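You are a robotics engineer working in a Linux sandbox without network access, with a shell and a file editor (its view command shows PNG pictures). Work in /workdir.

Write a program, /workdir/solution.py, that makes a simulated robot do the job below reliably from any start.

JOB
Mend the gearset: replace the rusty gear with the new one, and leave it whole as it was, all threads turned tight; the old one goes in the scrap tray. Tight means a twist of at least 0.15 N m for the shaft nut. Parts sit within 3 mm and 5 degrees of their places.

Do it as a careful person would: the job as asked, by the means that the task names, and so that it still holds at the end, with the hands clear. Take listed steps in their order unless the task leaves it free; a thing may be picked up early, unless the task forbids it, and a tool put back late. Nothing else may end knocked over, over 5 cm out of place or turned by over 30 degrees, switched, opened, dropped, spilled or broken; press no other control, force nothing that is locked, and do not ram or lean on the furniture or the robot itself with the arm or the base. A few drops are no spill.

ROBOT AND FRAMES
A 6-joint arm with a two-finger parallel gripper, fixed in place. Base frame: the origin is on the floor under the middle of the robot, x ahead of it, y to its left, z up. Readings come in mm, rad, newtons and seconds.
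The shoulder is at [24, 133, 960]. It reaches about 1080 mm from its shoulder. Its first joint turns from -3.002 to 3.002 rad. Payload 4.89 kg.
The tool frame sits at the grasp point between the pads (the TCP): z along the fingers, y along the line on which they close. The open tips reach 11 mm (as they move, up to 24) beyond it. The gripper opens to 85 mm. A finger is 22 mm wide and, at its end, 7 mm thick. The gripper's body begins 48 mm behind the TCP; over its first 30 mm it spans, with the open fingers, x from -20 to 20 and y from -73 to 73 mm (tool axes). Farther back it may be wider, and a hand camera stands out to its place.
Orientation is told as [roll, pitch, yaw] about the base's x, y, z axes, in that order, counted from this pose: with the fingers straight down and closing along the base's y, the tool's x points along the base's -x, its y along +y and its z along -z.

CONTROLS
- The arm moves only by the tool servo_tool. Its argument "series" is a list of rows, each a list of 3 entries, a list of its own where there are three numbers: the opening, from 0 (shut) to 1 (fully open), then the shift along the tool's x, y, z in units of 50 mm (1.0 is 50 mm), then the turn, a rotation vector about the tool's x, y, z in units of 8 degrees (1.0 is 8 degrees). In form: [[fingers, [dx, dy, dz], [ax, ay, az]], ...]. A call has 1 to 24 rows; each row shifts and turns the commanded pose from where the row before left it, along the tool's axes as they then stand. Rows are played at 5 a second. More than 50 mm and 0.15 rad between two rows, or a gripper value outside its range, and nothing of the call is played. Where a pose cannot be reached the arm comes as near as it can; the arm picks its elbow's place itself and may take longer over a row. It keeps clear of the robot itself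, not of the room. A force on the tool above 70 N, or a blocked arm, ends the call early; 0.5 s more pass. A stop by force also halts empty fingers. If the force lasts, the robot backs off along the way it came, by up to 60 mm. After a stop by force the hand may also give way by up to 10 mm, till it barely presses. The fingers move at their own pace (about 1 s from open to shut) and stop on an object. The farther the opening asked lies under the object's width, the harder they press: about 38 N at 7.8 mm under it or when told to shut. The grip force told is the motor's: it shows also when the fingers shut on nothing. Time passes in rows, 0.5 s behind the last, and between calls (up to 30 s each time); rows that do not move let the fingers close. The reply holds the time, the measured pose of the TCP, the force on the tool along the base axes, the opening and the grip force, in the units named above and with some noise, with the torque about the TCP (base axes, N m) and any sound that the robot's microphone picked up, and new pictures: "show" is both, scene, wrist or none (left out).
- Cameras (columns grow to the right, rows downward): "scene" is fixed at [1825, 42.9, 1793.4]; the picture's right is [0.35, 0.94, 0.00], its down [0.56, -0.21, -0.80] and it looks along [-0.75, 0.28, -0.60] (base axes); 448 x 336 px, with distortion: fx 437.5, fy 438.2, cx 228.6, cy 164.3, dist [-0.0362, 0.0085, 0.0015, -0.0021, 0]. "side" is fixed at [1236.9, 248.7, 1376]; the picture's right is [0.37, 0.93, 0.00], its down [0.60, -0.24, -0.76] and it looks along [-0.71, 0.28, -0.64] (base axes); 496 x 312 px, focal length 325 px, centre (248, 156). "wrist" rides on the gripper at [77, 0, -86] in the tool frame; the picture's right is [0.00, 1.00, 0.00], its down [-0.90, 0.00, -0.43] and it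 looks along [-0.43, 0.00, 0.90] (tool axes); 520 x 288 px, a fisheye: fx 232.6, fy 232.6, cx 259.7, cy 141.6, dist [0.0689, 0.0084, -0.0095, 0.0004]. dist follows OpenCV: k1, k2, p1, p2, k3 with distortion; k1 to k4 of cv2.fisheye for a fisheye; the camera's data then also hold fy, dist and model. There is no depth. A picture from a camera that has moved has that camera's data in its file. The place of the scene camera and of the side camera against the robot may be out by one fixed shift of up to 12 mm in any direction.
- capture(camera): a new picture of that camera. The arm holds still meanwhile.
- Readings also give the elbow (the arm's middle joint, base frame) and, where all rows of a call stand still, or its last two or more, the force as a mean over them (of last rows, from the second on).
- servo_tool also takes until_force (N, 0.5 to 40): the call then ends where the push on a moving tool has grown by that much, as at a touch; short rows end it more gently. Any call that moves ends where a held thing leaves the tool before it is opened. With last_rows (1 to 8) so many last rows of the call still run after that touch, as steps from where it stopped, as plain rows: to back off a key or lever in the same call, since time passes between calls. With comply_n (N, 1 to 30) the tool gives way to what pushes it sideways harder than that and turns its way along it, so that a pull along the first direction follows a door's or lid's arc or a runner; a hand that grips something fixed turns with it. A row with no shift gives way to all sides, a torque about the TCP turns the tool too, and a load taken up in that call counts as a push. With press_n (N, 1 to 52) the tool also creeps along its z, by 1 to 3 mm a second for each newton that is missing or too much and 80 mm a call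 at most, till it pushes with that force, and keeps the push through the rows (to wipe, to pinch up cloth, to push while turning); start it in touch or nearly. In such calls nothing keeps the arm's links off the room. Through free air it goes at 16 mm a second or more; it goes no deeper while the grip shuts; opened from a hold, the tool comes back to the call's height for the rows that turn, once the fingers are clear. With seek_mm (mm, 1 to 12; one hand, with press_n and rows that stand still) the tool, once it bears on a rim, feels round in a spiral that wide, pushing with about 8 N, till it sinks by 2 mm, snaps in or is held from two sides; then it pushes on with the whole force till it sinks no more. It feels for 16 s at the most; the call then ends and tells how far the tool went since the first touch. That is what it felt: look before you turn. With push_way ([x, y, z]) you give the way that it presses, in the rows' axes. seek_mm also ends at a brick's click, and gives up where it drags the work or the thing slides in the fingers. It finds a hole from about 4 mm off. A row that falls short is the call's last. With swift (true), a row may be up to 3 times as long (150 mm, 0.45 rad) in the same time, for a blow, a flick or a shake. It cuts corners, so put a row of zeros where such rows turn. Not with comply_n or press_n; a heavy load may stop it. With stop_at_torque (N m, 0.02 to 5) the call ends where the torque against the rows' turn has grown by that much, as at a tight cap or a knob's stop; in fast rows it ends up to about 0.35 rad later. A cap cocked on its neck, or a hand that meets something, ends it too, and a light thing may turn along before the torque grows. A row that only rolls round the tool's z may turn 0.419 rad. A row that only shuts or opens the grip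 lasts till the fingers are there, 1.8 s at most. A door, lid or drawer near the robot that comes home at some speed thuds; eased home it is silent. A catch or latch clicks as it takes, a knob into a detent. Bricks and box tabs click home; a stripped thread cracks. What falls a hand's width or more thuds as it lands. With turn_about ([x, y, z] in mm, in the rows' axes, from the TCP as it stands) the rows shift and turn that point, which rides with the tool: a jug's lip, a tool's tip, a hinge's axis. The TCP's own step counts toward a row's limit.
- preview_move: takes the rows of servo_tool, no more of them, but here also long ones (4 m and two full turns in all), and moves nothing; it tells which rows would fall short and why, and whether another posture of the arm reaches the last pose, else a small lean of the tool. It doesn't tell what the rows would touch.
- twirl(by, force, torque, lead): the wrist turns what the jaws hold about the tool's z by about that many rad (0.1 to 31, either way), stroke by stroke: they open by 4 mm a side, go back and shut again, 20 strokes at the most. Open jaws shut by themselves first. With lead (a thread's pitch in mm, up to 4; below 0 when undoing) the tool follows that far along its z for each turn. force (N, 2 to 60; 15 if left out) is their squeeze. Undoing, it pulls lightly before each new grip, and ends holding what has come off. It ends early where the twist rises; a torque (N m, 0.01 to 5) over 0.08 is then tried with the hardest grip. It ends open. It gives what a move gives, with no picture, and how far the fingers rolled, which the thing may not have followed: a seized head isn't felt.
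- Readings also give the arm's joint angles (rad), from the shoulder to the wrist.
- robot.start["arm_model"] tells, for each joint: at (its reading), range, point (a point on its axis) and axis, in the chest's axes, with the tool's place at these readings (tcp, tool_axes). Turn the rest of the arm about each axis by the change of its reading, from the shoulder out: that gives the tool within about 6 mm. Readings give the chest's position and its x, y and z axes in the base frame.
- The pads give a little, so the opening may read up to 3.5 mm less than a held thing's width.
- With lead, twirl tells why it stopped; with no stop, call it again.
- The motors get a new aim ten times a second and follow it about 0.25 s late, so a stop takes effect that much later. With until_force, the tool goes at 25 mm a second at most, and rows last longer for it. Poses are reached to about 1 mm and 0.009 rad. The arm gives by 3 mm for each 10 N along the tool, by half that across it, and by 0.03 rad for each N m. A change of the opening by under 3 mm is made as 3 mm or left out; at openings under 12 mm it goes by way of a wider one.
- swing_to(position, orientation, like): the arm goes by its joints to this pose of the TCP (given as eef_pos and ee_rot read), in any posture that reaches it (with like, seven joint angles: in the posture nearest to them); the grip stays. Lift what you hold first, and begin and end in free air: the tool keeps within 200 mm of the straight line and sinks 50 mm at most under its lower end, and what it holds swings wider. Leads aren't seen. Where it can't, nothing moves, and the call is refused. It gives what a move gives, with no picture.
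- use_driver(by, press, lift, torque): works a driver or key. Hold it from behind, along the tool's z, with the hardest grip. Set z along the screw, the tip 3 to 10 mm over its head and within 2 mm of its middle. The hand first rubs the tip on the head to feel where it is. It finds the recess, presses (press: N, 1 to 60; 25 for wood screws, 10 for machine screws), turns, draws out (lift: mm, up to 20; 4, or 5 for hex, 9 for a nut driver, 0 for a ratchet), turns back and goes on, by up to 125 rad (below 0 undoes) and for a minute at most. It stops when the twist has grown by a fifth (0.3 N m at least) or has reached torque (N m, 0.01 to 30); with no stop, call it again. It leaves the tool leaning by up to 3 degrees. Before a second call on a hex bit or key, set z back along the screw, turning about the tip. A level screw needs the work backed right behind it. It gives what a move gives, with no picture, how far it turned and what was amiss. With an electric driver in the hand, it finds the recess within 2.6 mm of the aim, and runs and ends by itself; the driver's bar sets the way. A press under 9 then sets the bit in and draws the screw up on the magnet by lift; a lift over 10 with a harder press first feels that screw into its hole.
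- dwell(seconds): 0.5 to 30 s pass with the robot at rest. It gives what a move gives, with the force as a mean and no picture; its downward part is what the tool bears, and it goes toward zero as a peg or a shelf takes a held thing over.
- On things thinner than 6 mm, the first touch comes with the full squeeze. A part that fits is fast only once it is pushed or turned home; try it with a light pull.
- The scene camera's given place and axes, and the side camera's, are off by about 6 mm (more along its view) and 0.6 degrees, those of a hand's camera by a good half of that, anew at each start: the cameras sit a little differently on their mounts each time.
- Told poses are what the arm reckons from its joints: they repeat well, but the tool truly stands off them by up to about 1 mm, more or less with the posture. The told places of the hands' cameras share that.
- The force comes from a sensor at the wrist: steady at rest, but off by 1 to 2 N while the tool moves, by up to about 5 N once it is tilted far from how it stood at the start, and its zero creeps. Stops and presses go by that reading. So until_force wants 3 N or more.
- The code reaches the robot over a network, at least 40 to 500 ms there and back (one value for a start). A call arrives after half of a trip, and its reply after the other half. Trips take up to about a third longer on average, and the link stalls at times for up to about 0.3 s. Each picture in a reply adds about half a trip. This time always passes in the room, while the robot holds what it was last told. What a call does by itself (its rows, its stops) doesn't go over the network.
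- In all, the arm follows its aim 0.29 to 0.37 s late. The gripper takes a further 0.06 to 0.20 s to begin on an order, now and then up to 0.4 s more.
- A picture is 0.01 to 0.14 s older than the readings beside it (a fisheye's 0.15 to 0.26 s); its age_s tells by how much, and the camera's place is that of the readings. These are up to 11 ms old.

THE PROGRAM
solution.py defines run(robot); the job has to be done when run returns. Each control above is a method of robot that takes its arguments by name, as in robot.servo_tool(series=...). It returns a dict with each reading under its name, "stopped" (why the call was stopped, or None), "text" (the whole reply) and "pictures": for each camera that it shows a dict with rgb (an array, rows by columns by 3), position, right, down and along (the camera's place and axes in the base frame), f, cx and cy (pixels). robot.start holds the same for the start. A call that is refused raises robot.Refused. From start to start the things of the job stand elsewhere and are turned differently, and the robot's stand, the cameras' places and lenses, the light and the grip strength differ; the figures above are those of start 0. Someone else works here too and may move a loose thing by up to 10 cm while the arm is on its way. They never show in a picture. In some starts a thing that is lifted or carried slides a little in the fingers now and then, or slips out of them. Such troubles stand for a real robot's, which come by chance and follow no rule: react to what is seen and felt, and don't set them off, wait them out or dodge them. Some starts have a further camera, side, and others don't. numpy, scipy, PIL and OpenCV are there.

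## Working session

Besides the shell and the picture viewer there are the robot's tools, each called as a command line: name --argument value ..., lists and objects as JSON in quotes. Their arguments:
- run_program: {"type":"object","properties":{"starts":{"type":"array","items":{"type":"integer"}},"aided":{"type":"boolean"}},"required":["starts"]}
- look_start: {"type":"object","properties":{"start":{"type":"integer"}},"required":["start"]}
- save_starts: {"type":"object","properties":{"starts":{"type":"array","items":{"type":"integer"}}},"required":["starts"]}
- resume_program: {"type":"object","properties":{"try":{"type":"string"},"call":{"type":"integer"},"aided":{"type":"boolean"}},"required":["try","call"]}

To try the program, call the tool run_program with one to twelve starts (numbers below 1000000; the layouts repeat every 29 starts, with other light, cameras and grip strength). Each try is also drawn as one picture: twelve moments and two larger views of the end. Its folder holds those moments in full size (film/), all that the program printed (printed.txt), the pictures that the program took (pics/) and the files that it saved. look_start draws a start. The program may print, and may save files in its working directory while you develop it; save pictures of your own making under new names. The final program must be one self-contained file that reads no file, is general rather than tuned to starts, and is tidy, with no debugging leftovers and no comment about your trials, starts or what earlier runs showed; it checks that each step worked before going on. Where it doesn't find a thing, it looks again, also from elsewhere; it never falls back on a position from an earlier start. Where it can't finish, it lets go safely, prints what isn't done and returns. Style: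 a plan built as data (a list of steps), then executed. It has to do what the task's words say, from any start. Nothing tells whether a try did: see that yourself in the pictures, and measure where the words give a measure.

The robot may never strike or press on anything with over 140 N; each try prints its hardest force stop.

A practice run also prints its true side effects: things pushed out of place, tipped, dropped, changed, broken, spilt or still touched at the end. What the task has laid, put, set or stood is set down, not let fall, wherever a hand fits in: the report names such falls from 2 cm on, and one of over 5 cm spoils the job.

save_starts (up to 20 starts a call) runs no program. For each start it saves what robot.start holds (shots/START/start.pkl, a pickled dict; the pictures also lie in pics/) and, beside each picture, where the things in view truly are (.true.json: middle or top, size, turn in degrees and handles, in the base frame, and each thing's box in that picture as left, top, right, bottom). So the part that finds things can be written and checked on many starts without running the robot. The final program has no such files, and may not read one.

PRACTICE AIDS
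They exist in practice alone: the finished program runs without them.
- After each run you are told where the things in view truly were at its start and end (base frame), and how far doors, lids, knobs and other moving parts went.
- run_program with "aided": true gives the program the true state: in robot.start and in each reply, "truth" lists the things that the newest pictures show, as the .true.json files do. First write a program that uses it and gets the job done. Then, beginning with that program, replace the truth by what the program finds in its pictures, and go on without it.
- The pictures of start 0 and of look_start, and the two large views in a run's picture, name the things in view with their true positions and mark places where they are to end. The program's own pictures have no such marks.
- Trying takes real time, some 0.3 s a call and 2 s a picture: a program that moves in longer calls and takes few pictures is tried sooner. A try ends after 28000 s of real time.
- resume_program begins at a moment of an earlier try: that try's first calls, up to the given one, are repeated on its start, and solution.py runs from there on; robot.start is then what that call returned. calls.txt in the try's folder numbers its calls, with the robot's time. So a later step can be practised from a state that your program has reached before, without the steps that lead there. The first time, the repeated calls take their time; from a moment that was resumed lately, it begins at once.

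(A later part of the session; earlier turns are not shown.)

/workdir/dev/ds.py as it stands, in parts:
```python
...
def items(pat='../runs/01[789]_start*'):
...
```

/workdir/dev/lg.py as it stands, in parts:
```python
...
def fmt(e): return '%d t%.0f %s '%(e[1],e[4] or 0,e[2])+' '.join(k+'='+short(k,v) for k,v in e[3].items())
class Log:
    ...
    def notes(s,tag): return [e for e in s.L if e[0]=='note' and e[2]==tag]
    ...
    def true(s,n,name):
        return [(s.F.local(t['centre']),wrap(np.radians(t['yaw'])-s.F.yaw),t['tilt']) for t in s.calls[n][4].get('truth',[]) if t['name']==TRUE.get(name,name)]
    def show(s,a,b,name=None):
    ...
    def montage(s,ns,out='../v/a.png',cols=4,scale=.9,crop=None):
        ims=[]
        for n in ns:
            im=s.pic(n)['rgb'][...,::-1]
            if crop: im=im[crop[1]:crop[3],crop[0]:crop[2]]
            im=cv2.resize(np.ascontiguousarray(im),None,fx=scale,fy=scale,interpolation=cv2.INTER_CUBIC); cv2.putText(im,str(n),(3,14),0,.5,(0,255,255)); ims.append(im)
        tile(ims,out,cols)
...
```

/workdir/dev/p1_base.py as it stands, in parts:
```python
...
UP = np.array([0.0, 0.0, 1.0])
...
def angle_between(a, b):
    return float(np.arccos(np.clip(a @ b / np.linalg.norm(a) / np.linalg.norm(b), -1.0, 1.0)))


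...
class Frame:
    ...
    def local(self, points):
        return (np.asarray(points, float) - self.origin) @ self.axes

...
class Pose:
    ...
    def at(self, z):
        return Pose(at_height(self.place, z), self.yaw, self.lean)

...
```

run_program --starts '[121,122,123,124,125,126,127,128,129,130]' --aided true

```text
start 121: the program ran to its end; ended at 2096 s after 762 calls; force stops 0; side effects: none; picture: runs/021_start121/film.png
truly, at the start (base frame, mm): small silver gear middle [565.0, 640.0, 753.0], turned 0.0 degrees; new gear middle [311.0, 708.0, 728.0], turned 40.0 degrees; gear spacer middle [565.0, 640.0, 767.0], turned 0.0 degrees; brass synchro ring middle [515.0, 640.0, 767.0], turned 0.0 degrees; large black gear middle [565.0, 640.0, 781.0], turned 0.0 degrees; small black gear middle [515.0, 640.0, 781.0], turned 0.0 degrees; ball bearing middle [515.0, 640.0, 795.0], turned 0.0 degrees; ball bearing middle [565.0, 640.0, 795.0], turned 0.0 degrees; bridge plate middle [540.0, 640.0, 805.0], turned 0.0 degrees; shaft nut middle [515.0, 640.0, 816.0], turned 0.0 degrees; shaft nut middle [565.0, 640.0, 816.0], turned 0.0 degrees; rusty gear middle [515.0, 640.0, 753.0], turned 0.0 degrees; scrap top [746.0, 617.0, 724.0], turned -32.0 degrees
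truly, at the end (base frame, mm): small silver gear middle [565.0, 640.0, 753.0], turned 0.0 degrees; new gear middle [515.0, 640.0, 753.0], turned 1.0 degrees; brass synchro ring middle [515.0, 640.0, 767.0], turned 0.0 degrees; large black gear middle [565.0, 640.0, 781.0], turned -64.0 degrees; small black gear middle [515.0, 640.0, 781.0], turned -15.0 degrees; ball bearing middle [515.0, 640.0, 795.0], turned -3.0 degrees; ball bearing middle [565.0, 640.0, 795.0], turned 55.0 degrees; bridge plate middle [540.0, 640.0, 805.0], turned 0.0 degrees; shaft nut middle [515.0, 640.0, 816.0], turned -89.0 degrees; shaft nut middle [565.0, 640.0, 816.0], turned 84.0 degrees; rusty gear middle [751.0, 619.0, 732.0], turned 60.0 degrees; scrap top [745.0, 617.0, 724.0], turned -32.0 degrees; scrap tray middle [745.0, 617.0, 735.0], turned -32.0 degrees; gearset leaflet middle [523.0, 908.0, 853.0], turned 9.0 degrees
The gearset is mended.

start 122: the program ran to its end; ended at 597 s after 288 calls; force stops 0; side effects: gc nut0 on the floor; picture: runs/021_start122/film.png
truly, at the start (base frame, mm): small silver gear middle [565.0, 540.0, 753.0], turned 0.0 degrees; new gear middle [309.0, 589.0, 728.0], turned -92.0 degrees; brass synchro ring middle [515.0, 540.0, 767.0], turned 0.0 degrees; large black gear middle [565.0, 540.0, 781.0], turned 0.0 degrees; small black gear middle [515.0, 540.0, 781.0], turned 0.0 degrees; ball bearing middle [515.0, 540.0, 795.0], turned 0.0 degrees; ball bearing middle [565.0, 540.0, 795.0], turned 0.0 degrees; bridge plate middle [540.0, 540.0, 805.0], turned 0.0 degrees; shaft nut middle [515.0, 540.0, 816.0], turned 0.0 degrees; shaft nut middle [565.0, 540.0, 816.0], turned 0.0 degrees; rusty gear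 middle [515.0, 540.0, 753.0], turned 0.0 degrees; scrap top [809.0, 433.0, 724.0], turned -17.0 degrees
truly, at the end (base frame, mm): small silver gear middle [565.0, 540.0, 753.0], turned 0.0 degrees; new gear middle [309.0, 589.0, 728.0], turned -92.0 degrees; brass synchro ring middle [515.0, 540.0, 767.0], turned 0.0 degrees; large black gear middle [565.0, 540.0, 781.0], turned 0.0 degrees; small black gear middle [515.0, 540.0, 781.0], turned 0.0 degrees; ball bearing middle [515.0, 540.0, 795.0], turned 0.0 degrees; ball bearing middle [565.0, 540.0, 795.0], turned 0.0 degrees; bridge plate middle [540.0, 540.0, 805.0], turned 0.0 degrees; shaft nut middle [151.0, -16.0, 6.0], turned -57.0 degrees; shaft nut middle [565.0, 540.0, 816.0], turned 0.0 degrees; rusty gear middle [515.0, 540.0, 753.0], turned 0.0 degrees; scrap top [809.0, 433.0, 724.0], turned -17.0 degrees; scrap tray middle [809.0, 433.0, 735.0], turned -17.0 degrees; gearset leaflet middle [562.0, 736.0, 853.0], turned 0.0 degrees
Trouble: the first nut is nowhere to be seen.
Trouble: the fingers did not get hold of the first nut.
Trouble: the first nut is nowhere to be seen.
Trouble: the fingers did not get hold of the first nut.
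Trouble: the first nut is nowhere to be seen.
Trouble: the fingers did not get hold of the first nut.
Trouble: the first nut is nowhere to be seen.
Stopped: it went wrong too often. Not done:

start 123: the program ran to its end; ended at 2151 s after 810 calls; force stops 0; side effects: none; picture: runs/021_start123/film.png
truly, at the start (base frame, mm): small silver gear middle [565.0, 490.0, 753.0], turned 0.0 degrees; new gear middle [316.0, 636.0, 728.0], turned -170.0 degrees; brass synchro ring middle [515.0, 490.0, 767.0], turned 0.0 degrees; large black gear middle [565.0, 490.0, 781.0], turned 0.0 degrees; small black gear middle [515.0, 490.0, 781.0], turned 0.0 degrees; ball bearing middle [515.0, 490.0, 795.0], turned 0.0 degrees; ball bearing middle [565.0, 490.0, 795.0], turned 0.0 degrees; bridge plate middle [540.0, 490.0, 805.0], turned 0.0 degrees; shaft nut middle [515.0, 490.0, 816.0], turned 0.0 degrees; shaft nut middle [565.0, 490.0, 816.0], turned 0.0 degrees; rusty gear middle [515.0, 490.0, 753.0], turned 0.0 degrees; scrap top [813.0, 417.0, 724.0], turned 8.0 degrees
truly, at the end (base frame, mm): small silver gear middle [565.0, 490.0, 753.0], turned 0.0 degrees; new gear middle [515.0, 490.0, 753.0], turned -160.0 degrees; brass synchro ring middle [515.0, 490.0, 767.0], turned 30.0 degrees; large black gear middle [565.0, 490.0, 781.0], turned -55.0 degrees; small black gear middle [515.0, 490.0, 781.0], turned 0.0 degrees; ball bearing middle [515.0, 490.0, 795.0], turned 0.0 degrees; ball bearing middle [565.0, 490.0, 795.0], turned 0.0 degrees; bridge plate middle [541.0, 490.0, 805.0], turned 0.0 degrees; shaft nut middle [515.0, 490.0, 816.0], turned 149.0 degrees; shaft nut middle [565.0, 490.0, 816.0], turned 83.0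 degrees; rusty gear middle [814.0, 418.0, 732.0], turned 100.0 degrees; scrap top [813.0, 418.0, 724.0], turned 8.0 degrees; scrap tray middle [813.0, 418.0, 735.0], turned 8.0 degrees; gearset leaflet middle [627.0, 770.0, 853.0], turned 9.0 degrees
Trouble: the fingers did not get hold of the first nut.
The gearset is mended.

start 124: the program ran to its end; ended at 1572 s after 638 calls; force stops 0; side effects: gc worn on the floor; gc worn was dropped, not set down; picture: runs/021_start124/film.png
truly, at the start (base frame, mm): small silver gear middle [640.0, -18.0, 753.0], turned -45.0 degrees; new gear middle [401.0, 106.0, 728.0], turned 50.0 degrees; brass synchro ring middle [605.0, 18.0, 767.0], turned -45.0 degrees; large black gear middle [640.0, -18.0, 781.0], turned -45.0 degrees; small black gear middle [605.0, 18.0, 781.0], turned -45.0 degrees; ball bearing middle [605.0, 18.0, 795.0], turned -45.0 degrees; ball bearing middle [640.0, -18.0, 795.0], turned -45.0 degrees; bridge plate middle [622.0, 0.0, 805.0], turned -45.0 degrees; shaft nut middle [605.0, 18.0, 816.0], turned -45.0 degrees; shaft nut middle [640.0, -18.0, 816.0], turned -45.0 degrees; rusty gear middle [605.0, 18.0, 753.0], turned -45.0 degrees; scrap top [717.0, -228.0, 724.0], turned -66.0 degrees; water pump pliers middle [587.0, 572.0, 728.0], turned -55.0 degrees
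truly, at the end (base frame, mm): small silver gear middle [640.0, -17.0, 753.0], turned -45.0 degrees; new gear middle [401.0, 106.0, 728.0], turned 50.0 degrees; gear spacer middle [640.0, -18.0, 767.0], turned -45.0 degrees; brass synchro ring middle [829.0, -149.0, 726.0], turned -45.0 degrees; large black gear middle [404.0, 212.0, 728.0], turned -45.0 degrees; small black gear middle [764.0, -80.0, 728.0], turned -45.0 degrees; ball bearing middle [451.0, 30.0, 726.0], turned -45.0 degrees; ball bearing middle [491.0, 140.0, 726.0], turned -75.0 degrees; bridge plate middle [508.0, -109.0, 725.0], turned -45.0 degrees; shaft nut middle [492.0, -28.0, 726.0], turned 105.0 degrees; shaft nut middle [588.0, -150.0, 726.0], turned -135.0 degrees; rusty gear middle [2626.0, -2225.0, 29.0], turned -34.0 degrees; scrap top [717.0, -228.0, 724.0], turned -66.0 degrees; scrap tray middle [717.0, -228.0, 735.0], turned -66.0 degrees; gearset leaflet middle [806.0, 202.0, 853.0], turned -35.0 degrees
Trouble: the rusty gear is nowhere to be seen.
Trouble: the fingers did not get hold of the rusty gear.
Trouble: the rusty gear is nowhere to be seen.
Trouble: the fingers did not get hold of the rusty gear.
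Trouble: the rusty gear is nowhere to be seen.
Trouble: the fingers did not get hold of the rusty gear.
Trouble: the rusty gear is nowhere to be seen.
Stopped: it went wrong too often. Not done:

start 125: the program ran to its end; ended at 3375 s after 1636 calls; force stops 0; side effects: gc bearing0 on the floor; picture: runs/021_start125/film.png
truly, at the start (base frame, mm): small silver gear middle [465.0, 490.0, 753.0], turned 0.0 degrees; new gear middle [224.0, 399.0, 728.0], turned 136.0 degrees; brass synchro ring middle [415.0, 490.0, 767.0], turned 0.0 degrees; large black gear middle [465.0, 490.0, 781.0], turned 0.0 degrees; small black gear middle [415.0, 490.0, 781.0], turned 0.0 degrees; ball bearing middle [415.0, 490.0, 795.0], turned 0.0 degrees; ball bearing middle [465.0, 490.0, 795.0], turned 0.0 degrees; bridge plate middle [440.0, 490.0, 805.0], turned 0.0 degrees; shaft nut middle [415.0, 490.0, 816.0], turned 0.0 degrees; shaft nut middle [465.0, 490.0, 816.0], turned 0.0 degrees; rusty gear middle [415.0, 490.0, 753.0], turned 0.0 degrees; scrap top [606.0, 398.0, 724.0], turned 30.0 degrees; gearset leaflet middle [433.0, 712.0, 853.0], turned -6.0 degrees; scrap tray middle [606.0, 398.0, 735.0], turned 30.0 degrees
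truly, at the end (base frame, mm): small silver gear middle [465.0, 490.0, 753.0], turned 0.0 degrees; new gear middle [415.0, 490.0, 753.0], turned 148.0 degrees; brass synchro ring middle [415.0, 490.0, 767.0], turned 165.0 degrees; large black gear middle [465.0, 490.0, 781.0], turned 0.0 degrees; small black gear middle [415.0, 490.0, 781.0], turned 0.0 degrees; ball bearing middle [465.0, 490.0, 795.0], turned 15.0 degrees; bridge plate middle [270.0, 486.0, 725.0], turned 0.0 degrees; shaft nut middle [439.0, 362.0, 726.0], turned -171.0 degrees; shaft nut middle [377.0, 372.0, 726.0], turned 179.0 degrees; rusty gear middle [609.0, 392.0, 732.0], turned 118.0 degrees; scrap top [609.0, 390.0, 724.0], turned 27.0 degrees; scrap tray middle [609.0, 390.0, 735.0], turned 27.0 degrees; gearset leaflet middle [433.0, 712.0, 853.0], turned -6.0 degrees
Trouble: the synchro ring left the fingers.
Trouble: the synchro ring left the fingers.
Trouble: the fingers did not get hold of the first bearing.
Trouble: the fingers did not get hold of the first bearing.
Trouble: the fingers did not get hold of the first bearing.
Trouble: the fingers did not get hold of the first bearing.
Trouble: the fingers did not get hold of the first bearing.
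Trouble: the fingers did not get hold of the first bearing.
Trouble: the fingers did not get hold of the first bearing.
Stopped: it went wrong too often. Not done:

start 126: the program ran to its end; ended at 2006 s after 733 calls; force stops 0; side effects: none; picture: runs/021_start126/film.png
truly, at the start (base frame, mm): small silver gear middle [515.0, 490.0, 753.0], turned 0.0 degrees; new gear middle [283.0, 628.0, 728.0], turned -16.0 degrees; brass synchro ring middle [465.0, 490.0, 767.0], turned 0.0 degrees; large black gear middle [515.0, 490.0, 781.0], turned 0.0 degrees; small black gear middle [465.0, 490.0, 781.0], turned 0.0 degrees; ball bearing middle [465.0, 490.0, 795.0], turned 0.0 degrees; ball bearing middle [515.0, 490.0, 795.0], turned 0.0 degrees; bridge plate middle [490.0, 490.0, 805.0], turned 0.0 degrees; shaft nut middle [465.0, 490.0, 816.0], turned 0.0 degrees; shaft nut middle [515.0, 490.0, 816.0], turned 0.0 degrees; rusty gear middle [465.0, 490.0, 753.0], turned 0.0 degrees; scrap top [766.0, 403.0, 724.0], turned -7.0 degrees
truly, at the end (base frame, mm): small silver gear middle [515.0, 490.0, 753.0], turned 0.0 degrees; new gear middle [465.0, 490.0, 753.0], turned 62.0 degrees; brass synchro ring middle [465.0, 490.0, 767.0], turned -36.0 degrees; large black gear middle [515.0, 490.0, 781.0], turned -34.0 degrees; small black gear middle [465.0, 490.0, 781.0], turned 13.0 degrees; ball bearing middle [465.0, 490.0, 795.0], turned 0.0 degrees; ball bearing middle [515.0, 490.0, 795.0], turned 0.0 degrees; bridge plate middle [491.0, 490.0, 805.0], turned -1.0 degrees; shaft nut middle [465.0, 490.0, 816.0], turned -117.0 degrees; shaft nut middle [515.0, 490.0, 816.0], turned 39.0 degrees; rusty gear middle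 [764.0, 404.0, 732.0], turned 84.0 degrees; scrap top [766.0, 403.0, 724.0], turned -7.0 degrees; gearset leaflet middle [609.0, 708.0, 853.0], turned 12.0 degrees; scrap tray middle [766.0, 403.0, 735.0], turned -7.0 degrees
The gearset is mended.

start 127: the program ran to its end; ended at 1979 s after 697 calls; force stops 0; side effects: none; picture: runs/021_start127/film.png
truly, at the start (base frame, mm): small silver gear middle [18.0, 781.0, 753.0], turned 45.0 degrees; new gear middle [4.0, 563.0, 728.0], turned -67.0 degrees; brass synchro ring middle [-18.0, 746.0, 767.0], turned 45.0 degrees; large black gear middle [18.0, 781.0, 781.0], turned 45.0 degrees; small black gear middle [-18.0, 746.0, 781.0], turned 45.0 degrees; ball bearing middle [-18.0, 746.0, 795.0], turned 45.0 degrees; ball bearing middle [18.0, 781.0, 795.0], turned 45.0 degrees; bridge plate middle [0.0, 764.0, 805.0], turned 45.0 degrees; shaft nut middle [-18.0, 746.0, 816.0], turned 45.0 degrees; shaft nut middle [18.0, 781.0, 816.0], turned 45.0 degrees; rusty gear middle [-18.0, 746.0, 753.0], turned 45.0 degrees; scrap top [61.0, 970.0, 724.0], turned 29.0 degrees
truly, at the end (base frame, mm): small silver gear middle [18.0, 781.0, 753.0], turned 45.0 degrees; new gear middle [-17.0, 746.0, 753.0], turned -67.0 degrees; brass synchro ring middle [-18.0, 746.0, 767.0], turned 15.0 degrees; large black gear middle [18.0, 782.0, 781.0], turned 43.0 degrees; small black gear middle [-17.0, 746.0, 781.0], turned -20.0 degrees; ball bearing middle [-18.0, 746.0, 795.0], turned 47.0 degrees; ball bearing middle [18.0, 782.0, 795.0], turned 50.0 degrees; bridge plate middle [-1.0, 764.0, 805.0], turned 45.0 degrees; shaft nut middle [-18.0, 746.0, 816.0], turned -103.0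 degrees; shaft nut middle [18.0, 781.0, 816.0], turned 176.0 degrees; rusty gear middle [60.0, 976.0, 732.0], turned 117.0 degrees; scrap top [61.0, 970.0, 724.0], turned 29.0 degrees; scrap tray middle [61.0, 970.0, 735.0], turned 29.0 degrees
Trouble: the fingers did not get hold of the large black gear.
The gearset is mended.

start 128: the program ran to its end; ended at 2393 s after 972 calls; force stops 1, the hardest at 145 N; side effects: none; picture: runs/021_start128/film.png
truly, at the start (base frame, mm): small silver gear middle [590.0, -465.0, 753.0], turned -90.0 degrees; new gear middle [733.0, -272.0, 728.0], turned 70.0 degrees; brass synchro ring middle [590.0, -415.0, 767.0], turned -90.0 degrees; large black gear middle [590.0, -465.0, 781.0], turned -90.0 degrees; small black gear middle [590.0, -415.0, 781.0], turned -90.0 degrees; ball bearing middle [590.0, -415.0, 795.0], turned -90.0 degrees; ball bearing middle [590.0, -465.0, 795.0], turned -90.0 degrees; bridge plate middle [590.0, -440.0, 805.0], turned -90.0 degrees; shaft nut middle [590.0, -415.0, 816.0], turned -90.0 degrees; shaft nut middle [590.0, -465.0, 816.0], turned -90.0 degrees; rusty gear middle [590.0, -415.0, 753.0], turned -90.0 degrees; scrap top [539.0, -670.0, 724.0], turned -113.0 degrees
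truly, at the end (base frame, mm): small silver gear middle [590.0, -465.0, 753.0], turned -90.0 degrees; new gear middle [590.0, -415.0, 753.0], turned 72.0 degrees; brass synchro ring middle [590.0, -415.0, 767.0], turned -105.0 degrees; large black gear middle [590.0, -465.0, 781.0], turned -105.0 degrees; small black gear middle [590.0, -415.0, 781.0], turned -124.0 degrees; ball bearing middle [590.0, -415.0, 795.0], turned -99.0 degrees; ball bearing middle [590.0, -465.0, 795.0], turned 47.0 degrees; bridge plate middle [590.0, -440.0, 805.0], turned -90.0 degrees; shaft nut middle [590.0, -415.0, 816.0], turned 122.0 degrees; shaft nut middle [590.0, -465.0, 816.0], turned 114.0 degrees; rusty gear middle [541.0, -672.0, 732.0], turned 148.0 degrees; scrap top [539.0, -670.0, 724.0], turned -113.0 degrees; scrap tray middle [539.0, -670.0, 735.0], turned -113.0 degrees
Trouble: the large black gear left the fingers.
Trouble: the small black gear left the fingers.
Trouble: the first bearing left the fingers.
The gearset is mended.

start 129: the program ran to its end; ended at 2217 s after 851 calls; force stops 0; side effects: none; picture: runs/021_start129/film.png
truly, at the start (base frame, mm): small silver gear middle [465.0, 490.0, 753.0], turned 0.0 degrees; new gear middle [83.0, 522.0, 728.0], turned 60.0 degrees; brass synchro ring middle [415.0, 490.0, 767.0], turned 0.0 degrees; large black gear middle [465.0, 490.0, 781.0], turned 0.0 degrees; small black gear middle [415.0, 490.0, 781.0], turned 0.0 degrees; ball bearing middle [415.0, 490.0, 795.0], turned 0.0 degrees; ball bearing middle [465.0, 490.0, 795.0], turned 0.0 degrees; bridge plate middle [440.0, 490.0, 805.0], turned 0.0 degrees; shaft nut middle [415.0, 490.0, 816.0], turned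 0.0 degrees; shaft nut middle [465.0, 490.0, 816.0], turned 0.0 degrees; rusty gear middle [415.0, 490.0, 753.0], turned 0.0 degrees; scrap top [628.0, 484.0, 724.0], turned 3.0 degrees
truly, at the end (base frame, mm): small silver gear middle [465.0, 490.0, 753.0], turned 0.0 degrees; new gear middle [415.0, 490.0, 753.0], turned 74.0 degrees; brass synchro ring middle [415.0, 490.0, 767.0], turned -1.0 degrees; large black gear middle [465.0, 490.0, 781.0], turned -64.0 degrees; small black gear middle [415.0, 490.0, 781.0], turned 12.0 degrees; ball bearing middle [415.0, 490.0, 795.0], turned 3.0 degrees; ball bearing middle [465.0, 490.0, 795.0], turned -15.0 degrees; bridge plate middle [441.0, 491.0, 805.0], turned 0.0 degrees; shaft nut middle [415.0, 490.0, 816.0], turned 161.0 degrees; shaft nut middle [465.0, 490.0, 816.0], turned -42.0 degrees; rusty gear middle [629.0, 484.0, 732.0], turned 92.0 degrees; scrap top [628.0, 484.0, 724.0], turned 3.0 degrees; scrap tray middle [628.0, 484.0, 735.0], turned 3.0 degrees; gearset leaflet middle [491.0, 750.0, 853.0], turned -17.0 degrees
The gearset is mended.

start 130: the program ran to its end; ended at 2260 s after 751 calls; force stops 0; side effects: none; picture: runs/021_start130/film.png
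truly, at the start (base frame, mm): small silver gear middle [817.0, 18.0, 753.0], turned -45.0 degrees; new gear middle [667.0, 104.0, 728.0], turned -113.0 degrees; brass synchro ring middle [781.0, 53.0, 767.0], turned -45.0 degrees; large black gear middle [817.0, 18.0, 781.0], turned -45.0 degrees; small black gear middle [781.0, 53.0, 781.0], turned -45.0 degrees; ball bearing middle [781.0, 53.0, 795.0], turned -45.0 degrees; ball bearing middle [817.0, 18.0, 795.0], turned -45.0 degrees; bridge plate middle [799.0, 35.0, 805.0], turned -45.0 degrees; shaft nut middle [781.0, 53.0, 816.0], turned -45.0 degrees; shaft nut middle [817.0, 18.0, 816.0], turned -45.0 degrees; rusty gear middle [781.0, 53.0, 753.0], turned -45.0 degrees; scrap top [927.0, -118.0, 724.0], turned -41.0 degrees; scrap tray middle [927.0, -118.0, 735.0], turned -41.0 degrees
truly, at the end (base frame, mm): small silver gear middle [817.0, 18.0, 753.0], turned -45.0 degrees; new gear middle [781.0, 53.0, 753.0], turned -106.0 degrees; brass synchro ring middle [781.0, 53.0, 767.0], turned -75.0 degrees; large black gear middle [817.0, 18.0, 781.0], turned 106.0 degrees; small black gear middle [781.0, 53.0, 781.0], turned -11.0 degrees; ball bearing middle [782.0, 53.0, 795.0], turned -45.0 degrees; ball bearing middle [817.0, 18.0, 795.0], turned -45.0 degrees; bridge plate middle [800.0, 35.0, 805.0], turned -46.0 degrees; shaft nut middle [781.0, 53.0, 816.0], turned 167.0 degrees; shaft nut middle [817.0, 17.0, 816.0], turned 155.0 degrees; rusty gear middle [926.0, -121.0, 732.0], turned 51.0 degrees; scrap top [927.0, -118.0, 724.0], turned -41.0 degrees; gearset leaflet middle [898.0, 219.0, 853.0], turned -39.0 degrees; scrap tray middle [927.0, -118.0, 735.0], turned -41.0 degrees
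Trouble: the fingers did not get hold of the small black gear.
The gearset is mended.
```

```bash
cd /workdir/dev && python3 - <<'E'
from lg import *
g=Log('021_start128')
for n,e in g.calls.items():
    s=e[4].get('stopped') or ''
    if s and 'as much as was asked' not in s and e[2]=='servo_tool' and 'left' not in s: print(n,s[:200])
for n,e in g.calls.items():
    s=e[4].get('stopped') or ''
    if 'above' in s or 'limit' in s or '70' in s: N=n
for e in g.L:
    if e[0]=='note' and N-45<e[1]<N+40 and e[2] not in('look','search'): print(fmt(e)[:170])
g.show(N-6,N+4)
E
```

```text
624 stopped in row 5: the force on the tool passed its limit at 145 N (the readings are from after the stop); the commanded pose is now the measured one
586 t1373 short name=large black gear short=-0.30
591 t1382 top name=large black gear short=0.19
592 t1384 step action=put_on name=small black gear
595 t1387 glance name=small black gear place=[-202.5 -130.6    0. ] seen=[-205.3 -136.2    8. ] tilt0 q-0.12
616 t1417 inspect name=small black gear place=[-268. -144.    8.] seen=[-268.6 -145.6    8. ] tilt0 q0.33
616 t1417 located name=small black gear centre=[-268.6 -145.6    8. ] axes=bore[ 0.  0. 10.] state=FLAT quality=0.33
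617 t1417 grasp name=small black gear pose=[-268.6 -145.6   24.7] yaw-3 lean[0. 0.] width=43.00
625 t1438 trouble text=the small black gear left the fingers name=small black gear
651 t1475 inspect name=small black gear place=[-270. -144.    8.] seen=[-268.2 -145.5    8. ] tilt0 q0.32
651 t1475 located name=small black gear centre=[-268.2 -145.5    8. ] axes=bore[ 0.  0. 10.] state=DROPPED quality=0.32
652 t1475 grasp name=small black gear pose=[-268.2 -145.5   24.7] yaw-6 lean[0. 0.] width=43.00
663 t1502 down name=small black gear touched=True short=0.43 pose=[-238.   -58.1   24.8] yaw0 lean[-0.  0.]
618 servo 5  t1421 [-154.1 -218.5  145.2] [  0.    0.1 240.1] F [-0.2 -0.2 -1.1] op 57.3 0.1 
619 servo 18  t1425 [-268.6 -145.9  146.3] [ 0.1  0.  -3.3] F [-0.2 -0.5 -0.6] op 57.3 0.0 
620 servo 5 {'until_force': 5.0} t1430 [-269.1 -146.    49. ] [ 0.1  0.  -3.3] F [-0.8 -0.3 -0.3] op 57.3 0.1 
621 servo 6 {'until_force': 5.0} t1431 [-268.7 -145.5   25.4] [ 0.1  0.  -3.3] F [-0.2 -0.8 -0.7] op 57.3 0.1 
622 servo 3  t1433 [-268.7 -145.6   25.4] [ 0.1  0.  -3.3] F [-0.2 -0.6 -0.5] op 57.3 0.1 
623 servo 3  t1435 [-268.8 -145.6   24.6] [ 0.1  0.  -3.3] F [-0.2 -0.5 -0.1] op 42.9 32.4 
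624 servo 5  t1436 [-268.3 -145.7   36.6] [ 0.3  0.  -3.3] F [-0.  -0.1 -1.2] op 48.3 0.0 stopped in row 5: the force on the tool passed its limit at 145 N (the
625 servo 4  t1438 [-268.7 -145.8   63. ] [ 0.4  0.  -3.1] F [-0.2  0.2 -0.9] op 33.9 0.0 
   # 625 t1438 trouble text=the small black gear left the fingers name=small black gear
626 servo 3  t1440 [-268.7 -145.7   63. ] [ 0.4  0.  -3.1] F [-0.3  0.  -1. ] op 53.1 0.1 
627 servo 8  t1442 [-269.3 -146.2  146.1] [ 0.5  0.  -3.1] F [ 0.1 -0.3 -1.2] op 53.1 0.1 
628 preview every row is in reach
```

```bash
cd /workdir/dev && python3 - <<'E'
from lg import *
for run in sorted(glob.glob('../runs/021_start*')):
    g=Log(run); out=[]
    ns=[e for e in g.L if e[0]=='note']
    for i,e in enumerate(ns):
        if e[2]=='trouble' and ('dropped' in e[3]['text'] or 'left' in e[3]['text']):
            name=e[3]['name']; at=g.F.local(g.calls[e[1]][4]['eef_pos'])
            nx=next((x for x in ns[i+1:] if x[2] in('located','trouble')),None)
            res='%s tilt%.0f'%(nx[3]['centre'].round(),np.degrees(angle_between(nx[3]['axes'][:,2],UP))) if nx and nx[2]=='located' else 'LOST'
            print(run[-3:],e[1],'S' if 'dropped' in e[3]['text'] else 'N',name[:14].ljust(14),at.round(),'->',res)
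E
```

```text
121 77 S first nut      [-11. -73.  66.] -> LOST
121 77 S first nut      [-11. -73.  66.] -> [ -9. -97.  10.] tilt104
121 142 S second nut     [ 14. -54. 121.] -> LOST
121 142 S second nut     [ 14. -54. 121.] -> [  13. -147.   10.] tilt104
121 306 S small black ge [-146.  -36.   64.] -> LOST
121 306 S small black ge [-146.  -36.   64.] -> [-110.  -27.    8.] tilt0
121 535 S second bearing [  3.  -5. 140.] -> LOST
121 535 S second bearing [  3.  -5. 140.] -> [  69. -121.    6.] tilt0
122 81 S first nut      [-19. -32. 142.] -> LOST
122 81 S first nut      [-19. -32. 142.] -> LOST
123 74 S first nut      [ -7. -84.  69.] -> LOST
123 74 S first nut      [ -7. -84.  69.] -> [  3. -72.  10.] tilt82
123 109 S first nut      [-42. -95.  69.] -> LOST
123 109 S first nut      [-42. -95.  69.] -> [  50. -141.    7.] tilt180
123 170 S first nut      [-157.  -43.   65.] -> LOST
123 170 S first nut      [-157.  -43.   65.] -> [-141. -102.    6.] tilt0
123 271 S second nut     [-62. -55.  96.] -> LOST
123 271 S second nut     [-62. -55.  96.] -> [-127.  -49.    6.] tilt0
123 304 S second nut     [-171.  -79.   66.] -> LOST
123 304 S second nut     [-171.  -79.   66.] -> [-142.  -29.    7.] tilt180
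124 79 S first nut      [-21. -22. 141.] -> LOST
124 79 S first nut      [-21. -22. 141.] -> [  56. -188.    9.] tilt91
124 178 S second nut     [ 14. -55. 114.] -> LOST
124 178 S second nut     [ 14. -55. 114.] -> [  22. -114.    6.] tilt0
124 297 S second bearing [-116.  -18.   93.] -> LOST
124 297 S second bearing [-116.  -18.   93.] -> [-97. -15.  10.] tilt2
124 429 S rusty gear     [ 52. -28. 144.] -> LOST
124 429 S rusty gear     [ 52. -28. 144.] -> LOST
125 76 S first nut      [   1. -128.   66.] -> LOST
125 76 S first nut      [   1. -128.   66.] -> [-60. -86.   6.] tilt0
125 292 N synchro ring   [-25.   0.  99.] -> [-401.  -89.    6.] tilt0
125 381 S synchro ring   [-71. -11.  92.] -> LOST
125 381 S synchro ring   [-71. -11.  92.] -> [-150.   37.    6.] tilt0
125 413 N synchro ring   [-150.   36.   64.] -> [-140.   46.    6.] tilt0
125 474 S synchro ring   [-180.   -1.   65.] -> LOST
125 474 S synchro ring   [-180.   -1.   65.] -> [-205.   -5.   14.] tilt1
125 636 S first bearing  [-32. -10. 138.] -> LOST
125 636 S first bearing  [-32. -10. 138.] -> [ 97. -88.  26.] tilt86
126 123 S bridge plate   [ 54. -74.  95.] -> LOST
126 123 S bridge plate   [ 54. -74.  95.] -> [ 27. -93.   4.] tilt0
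126 246 S small black ge [-46.  -8. 140.] -> LOST
126 246 S small black ge [-46.  -8. 140.] -> LOST
126 263 S small black ge [-234.  -70.   65.] -> LOST
126 263 S small black ge [-234.  -70.   65.] -> [-227.  -66.    8.] tilt0
126 329 S large black ge [-195.  -56.   61.] -> LOST
126 329 S large black ge [-195.  -56.   61.] -> [-180.  -53.   17.] tilt23
126 394 S synchro ring   [-152.  -18.   64.] -> LOST
126 394 S synchro ring   [-152.  -18.   64.] -> [-131.  -16.    6.] tilt0
127 77 S first nut      [  -1. -124.   68.] -> LOST
127 77 S first nut      [  -1. -124.   68.] -> [  -3. -115.    6.] tilt0
127 197 S first bearing  [-131.  -40.   65.] -> LOST
127 197 S first bearing  [-131.  -40.   65.] -> [-133.  -31.    6.] tilt0
127 268 S second bearing [-105.  -15.  107.] -> LOST
127 268 S second bearing [-105.  -15.  107.] -> [-138.  -17.    6.] tilt0
128 121 S bridge plate   [-14. -18. 140.] -> LOST
128 121 S bridge plate   [-14. -18. 140.] -> LOST
128 136 S bridge plate   [-47. -61. 110.] -> LOST
128 136 S bridge plate   [-47. -61. 110.] -> [-53. -60.  11.] tilt14
128 302 S synchro ring   [-212.  -90.   65.] -> LOST
128 302 S synchro ring   [-212.  -90.   65.] -> [-193.  -91.    6.] tilt0
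128 368 S rusty gear     [115. -28.  95.] -> LOST
128 368 S rusty gear     [115. -28.  95.] -> [111.   5.  11.] tilt6
128 523 N large black ge [-243.  -43.   61.] -> [-244.  -41.    8.] tilt0
128 625 N small black ge [-269. -146.   63.] -> [-268. -146.    8.] tilt0
128 709 S second bearing [-30. -19. 124.] -> LOST
128 709 S second bearing [-30. -19. 124.] -> [-117.  -88.    6.] tilt0
128 797 N first bearing  [ 129. -138.   64.] -> [ 130. -131.    6.] tilt0
129 100 S second nut     [ 53. -91.  69.] -> LOST
129 100 S second nut     [ 53. -91.  69.] -> [  9. -85.   7.] tilt180
129 270 S second bearing [-138. -120.   66.] -> LOST
129 270 S second bearing [-138. -120.   66.] -> [-123. -112.    6.] tilt0
129 335 S small black ge [-104.  -82.   65.] -> LOST
129 335 S small black ge [-104.  -82.   65.] -> [-90. -89.   8.] tilt0
129 472 S new gear       [-84.   6.  80.] -> LOST
129 472 S new gear       [-84.   6.  80.] -> [-167.    7.    8.] tilt0
129 628 S second bearing [ 96. -57.  64.] -> LOST
129 628 S second bearing [ 96. -57.  64.] -> [ 85. -79.   8.] tilt9
130 199 S small black ge [-93. -19. 123.] -> LOST
130 199 S small black ge [-93. -19. 123.] -> [-183.   -2.    8.] tilt0
130 293 S large black ge [-229.  -87.   63.] -> LOST
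130 293 S large black ge [-229.  -87.   63.] -> [-207.  -80.    8.] tilt0
130 362 S synchro ring   [-344.  -28.   64.] -> LOST
130 362 S synchro ring   [-344.  -28.   64.] -> [-344.  -29.    6.] tilt0
130 521 S small black ge [-59. -11. 108.] -> LOST
130 521 S small black ge [-59. -11. 108.] -> [-109.  -16.    8.] tilt0
```

```bash
cd /workdir/dev && python3 - <<'E'
from lg import *
for run in sorted(glob.glob('../runs/019_start*')+glob.glob('../runs/02[01]_start*')):
    g=Log(run)
    ns=[e for e in g.L if e[0]=='note']
    for i,e in enumerate(ns):
        if e[2]=='trouble' and 'left' in e[3]['text']:
            n=e[1]; m=n
            while m>n-3 and not g.calls[m][4].get('stopped'): m-=1
            if not g.calls[m][4].get('stopped'): m=n
            r=g.calls[m][4]; k=m-1
            while 'eef_pos' not in g.calls[k][4]: k-=1
            nx=next((x for x in ns[i+1:] if x[2] in('located','trouble')),None)
            res='%s t%.0f'%(nx[3]['centre'].round(),np.degrees(angle_between(nx[3]['axes'][:,2],UP))) if nx and nx[2]=='located' else nx[3]['text'][-25:] if nx else ''
            print(run[-12:-9],run[-3:],m,e[3]['name'][:12].ljust(12),g.F.local(g.calls[k][4]['eef_pos']).round(),g.F.local(r['eef_pos']).round(),r['opening'],r['grip_force'],(r['stopped'] or '')[8:38],'->',res)
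g=Log('021_start128'); print(g.calls[624][4]['text']); print(g.calls[624][3])
E
```

```text
019 100 100 second nut   [ 25.   1. 140.] [ 38. -40. 120.] 11.2 0.2 in row 9: the held thing left  -> [ 51. -33.  17.] t171
019 100 161 second nut   [-143.  -98.   66.] [-153.  -93.   60.] 10.8 0.0 in row 7: the held thing left  -> [-145.   80.    9.] t104
019 102 764 second beari [-153.   12.   63.] [-94.   7.  90.] 24.1 0.0 in row 5: the held thing left  -> [-120.   12.    6.] t0
019 104 311 synchro ring [-305.  -32.   63.] [-155.  -15.   63.] 33.3 0.0 in row 13: the held thing left -> [-181.  -19.    6.] t0
019 104 343 synchro ring [-181.  -20.   62.] [-107.  -34.   63.] 33.3 0.1 in row 7: the held thing left  -> [-130.  -37.    6.] t0
019 105 309 synchro ring [-273. -115.   25.] [-274. -116.   63.] 33.2 0.2 in row 5: the held thing left  -> [-274. -115.    6.] t0
019 108 145 bridge plate [ -0.   0. 108.] [ -0.  -0. 127.] 12.8 0.1 in row 9: the held thing left  -> [ -86. -111.    4.] t0
019 108 258 large black  [ 25.   0. 134.] [ 88. -22.  93.] 46.4 0.1 in row 6: the held thing left  -> [ 47. -22.  37.] t57
019 108 323 synchro ring [-25.  -0.  66.] [-25.  -0.  83.] 33.1 0.1 in row 8: the held thing left  -> [-154.  -44.    6.] t0
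019 108 360 rusty gear   [-25.  -0. 143.] [161.  47.  67.] 48.4 0.5 in row 17: the held thing left -> [138.  44.  37.] t0
019 108 515 large black  [252. -96.  23.] [252. -96.  61.] 46.1 0.0 in row 5: the held thing left  -> [237. -82.   8.] t0
019 108 550 large black  [237. -82.  60.] [161. -85.  60.] 46.1 0.0 in row 7: the held thing left  -> [196. -87.   8.] t0
019 109 120 bridge plate [  0.  -0. 130.] [  0.   0. 139.] 12.8 0.0 in row 4: the held thing left  -> [ -91. -119.    4.] t0
019 109 232 large black  [25.  0. 75.] [25.  0. 97.] 46.4 0.1 in row 10: the held thing left -> [-164.  -18.    8.] t0
019 109 315 new gear     [-286.   49.   66.] [-233.   39.   66.] 47.3 0.0 in row 5: the held thing left  -> [-255.   23.    8.] t0
019 111 174 second beari [ 25.   0. 139.] [-224. -128.   67.] 26.1 0.0 in row 24: the held thing left -> [-210. -122.    6.] t0
020 111 254 rusty gear   [-26.  -0.  54.] [-25.   0.  96.] 47.9 0.0 in row 18: the held thing left -> [249.  63.  12.] t0
020 111 388 second beari [-219.  -44.   25.] [-219.  -44.   63.] 26.1 0.2 in row 5: the held thing left  -> [-218.  -42.    6.] t0
020 113 340 large black  [-217.  -99.   60.] [-103.  -52.   64.] 46.4 0.0 in row 11: the held thing left -> [-134.  -73.    8.] t0
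020 119 77 first nut    [-25.   0. 130.] [-25.  -0. 141.] 10.0 0.0 in row 4: the held thing left  -> [  -3. -126.    6.] t0
021 125 292 synchro ring [-25.   0.  66.] [-25.   0.  99.] 33.6 0.1 in row 15: the held thing left -> [-401.  -89.    6.] t0
021 125 413 synchro ring [-150.   36.   26.] [-150.   36.   64.] 33.2 0.2 in row 5: the held thing left  -> [-140.   46.    6.] t0
021 128 523 large black  [-243.  -43.   23.] [-243.  -43.   61.] 46.1 0.0 in row 5: the held thing left  -> [-244.  -41.    8.] t0
021 128 624 small black  [-269. -146.   25.] [-268. -146.   37.] 48.3 0.0 in row 5: the force on the too -> [-268. -146.    8.] t0
021 128 797 first bearin [ 129. -138.   26.] [ 129. -138.   64.] 25.9 0.3 in row 5: the held thing left  -> [ 130. -131.    6.] t0
t: 1436.1
eef_pos: [444.4, -171.7, 756.1]
ee_rot: [0.005, 0.0, -1.627]
force: [-0.1, 0.0, -1.2]
ft_torque: [-0.02, -0.01, 0.01]
opening: 48.3
grip_force: 0.0
joint angles: [-0.745, 0.351, 0.0, 2.393, 2.747, 1.567, 0.88]
elbow: [172.1, -94.0, 1358.9]
joints allow a turn about the tool's z of: [2.094, -3.84]
chest position: [0.4, -0.2, 960.1]
chest axes: [[1.0, 0.0, -0.0002], [0.0, 1.0, 0.0002], [0.0002, -0.0002, 1.0]]
stops so far: 1, the hardest at 145 N
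stopped in row 5: the force on the tool passed its limit at 145 N (the readings are from after the stop); the commanded pose is now the measured one
{'series': [[0.4, [1e-07, 3.6e-05, -0.06], [0.0, 0.0, 0.0]], [0.4, [1e-07, 3.6e-05, -0.06], [0.0, 0.0, 0.0]], [0.4, [1e-07, 3.6e-05, -0.06], [0.0, 0.0, 0.0]], [0.4, [4e-07, 0.000174, -0.2899999], [0.0, 0.0, 0.0]], [0.4, [4e-07, 0.000174, -0.2899999], [0.0, 0.0, 0.0]]], 'show': 'none'}
```

```bash
cd /workdir/dev && python3 - <<'E'
from lg import *
g=Log('021_start125')
k=0
for e in g.L:
    if e[0]=='note' and 636<=e[1]<900 and e[2] in('located','grasp','trouble'): print(fmt(e)[:150])
gs=[e[1] for e in g.notes('grasp') if e[1]>636]
g.show(gs[0],gs[0]+7,'first bearing')
e=[e for e in g.notes('located') if e[1]>636][0]
ns=[n for n in g.looks if 636<n<=e[1]]
print([ (n,g.true(n,'first bearing')) for n in ns[-1:]])
g.montage(ns[-3:],'../v/a.png',cols=3,scale=.9)
E
```

```text
636 t1644 trouble text=dropped first bearing name=first bearing
636 t1644 trouble text=dropped first bearing name=first bearing
759 t1846 located name=first bearing centre=[ 96.9 -87.7  26.2] axes=bore[-8.9 -4.4  0.7] state=DROPPED quality=0.20
760 t1846 grasp name=first bearing pose=[ 96.9 -87.7  43.9] yaw30 lean[-0.  0.] width=35.00
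764 t1862 trouble text=the fingers did not get hold of the first bearing name=first bearing
760 preview every row is in reach
   # 760 t1846 grasp name=first bearing pose=[ 96.9 -87.7  43.9] yaw30 lean[-0.  0.] width=35.00
761 servo 5  t1851 [254.9  69.4 145.3] [ -0.1   0.  150. ] F [1.3 0.5 0.3] op 49.1 0.0 
762 servo 18  t1856 [ 96.8 -87.6 146.8] [-0.3  0.  30.3] F [1.5 0.2 1.1] op 49.1 0.1 
763 servo 5 {'until_force': 5.0} t1860 [ 97.3 -87.5  64.2] [-0.3  0.  30.4] F [ 1.2 -0.1  1. ] op 49.1 0.0 
764 servo 5 {'until_force': 5.0} t1862 [ 97.4 -87.4  51.3] [-0.4  0.  30.3] F [1.  0.1 2.2] op 49.1 0.0 stopped in row 5: the force on the tool changed by as much as was aske
   # 764 t1862 trouble text=the fingers did not get hold of the first bearing name=first bearing
765 servo 3  t1864 [ 97.5 -87.5  51.3] [-0.3  0.  30.3] F [1.2 0.  1.3] op 49.1 0.0 
766 servo 9  t1866 [ 96.7 -87.5 146.4] [-0.3 -0.1 30.4] F [1.5 0.1 0.3] op 49.1 0.1 
767 preview every row is in reach
[(759, [])]
```

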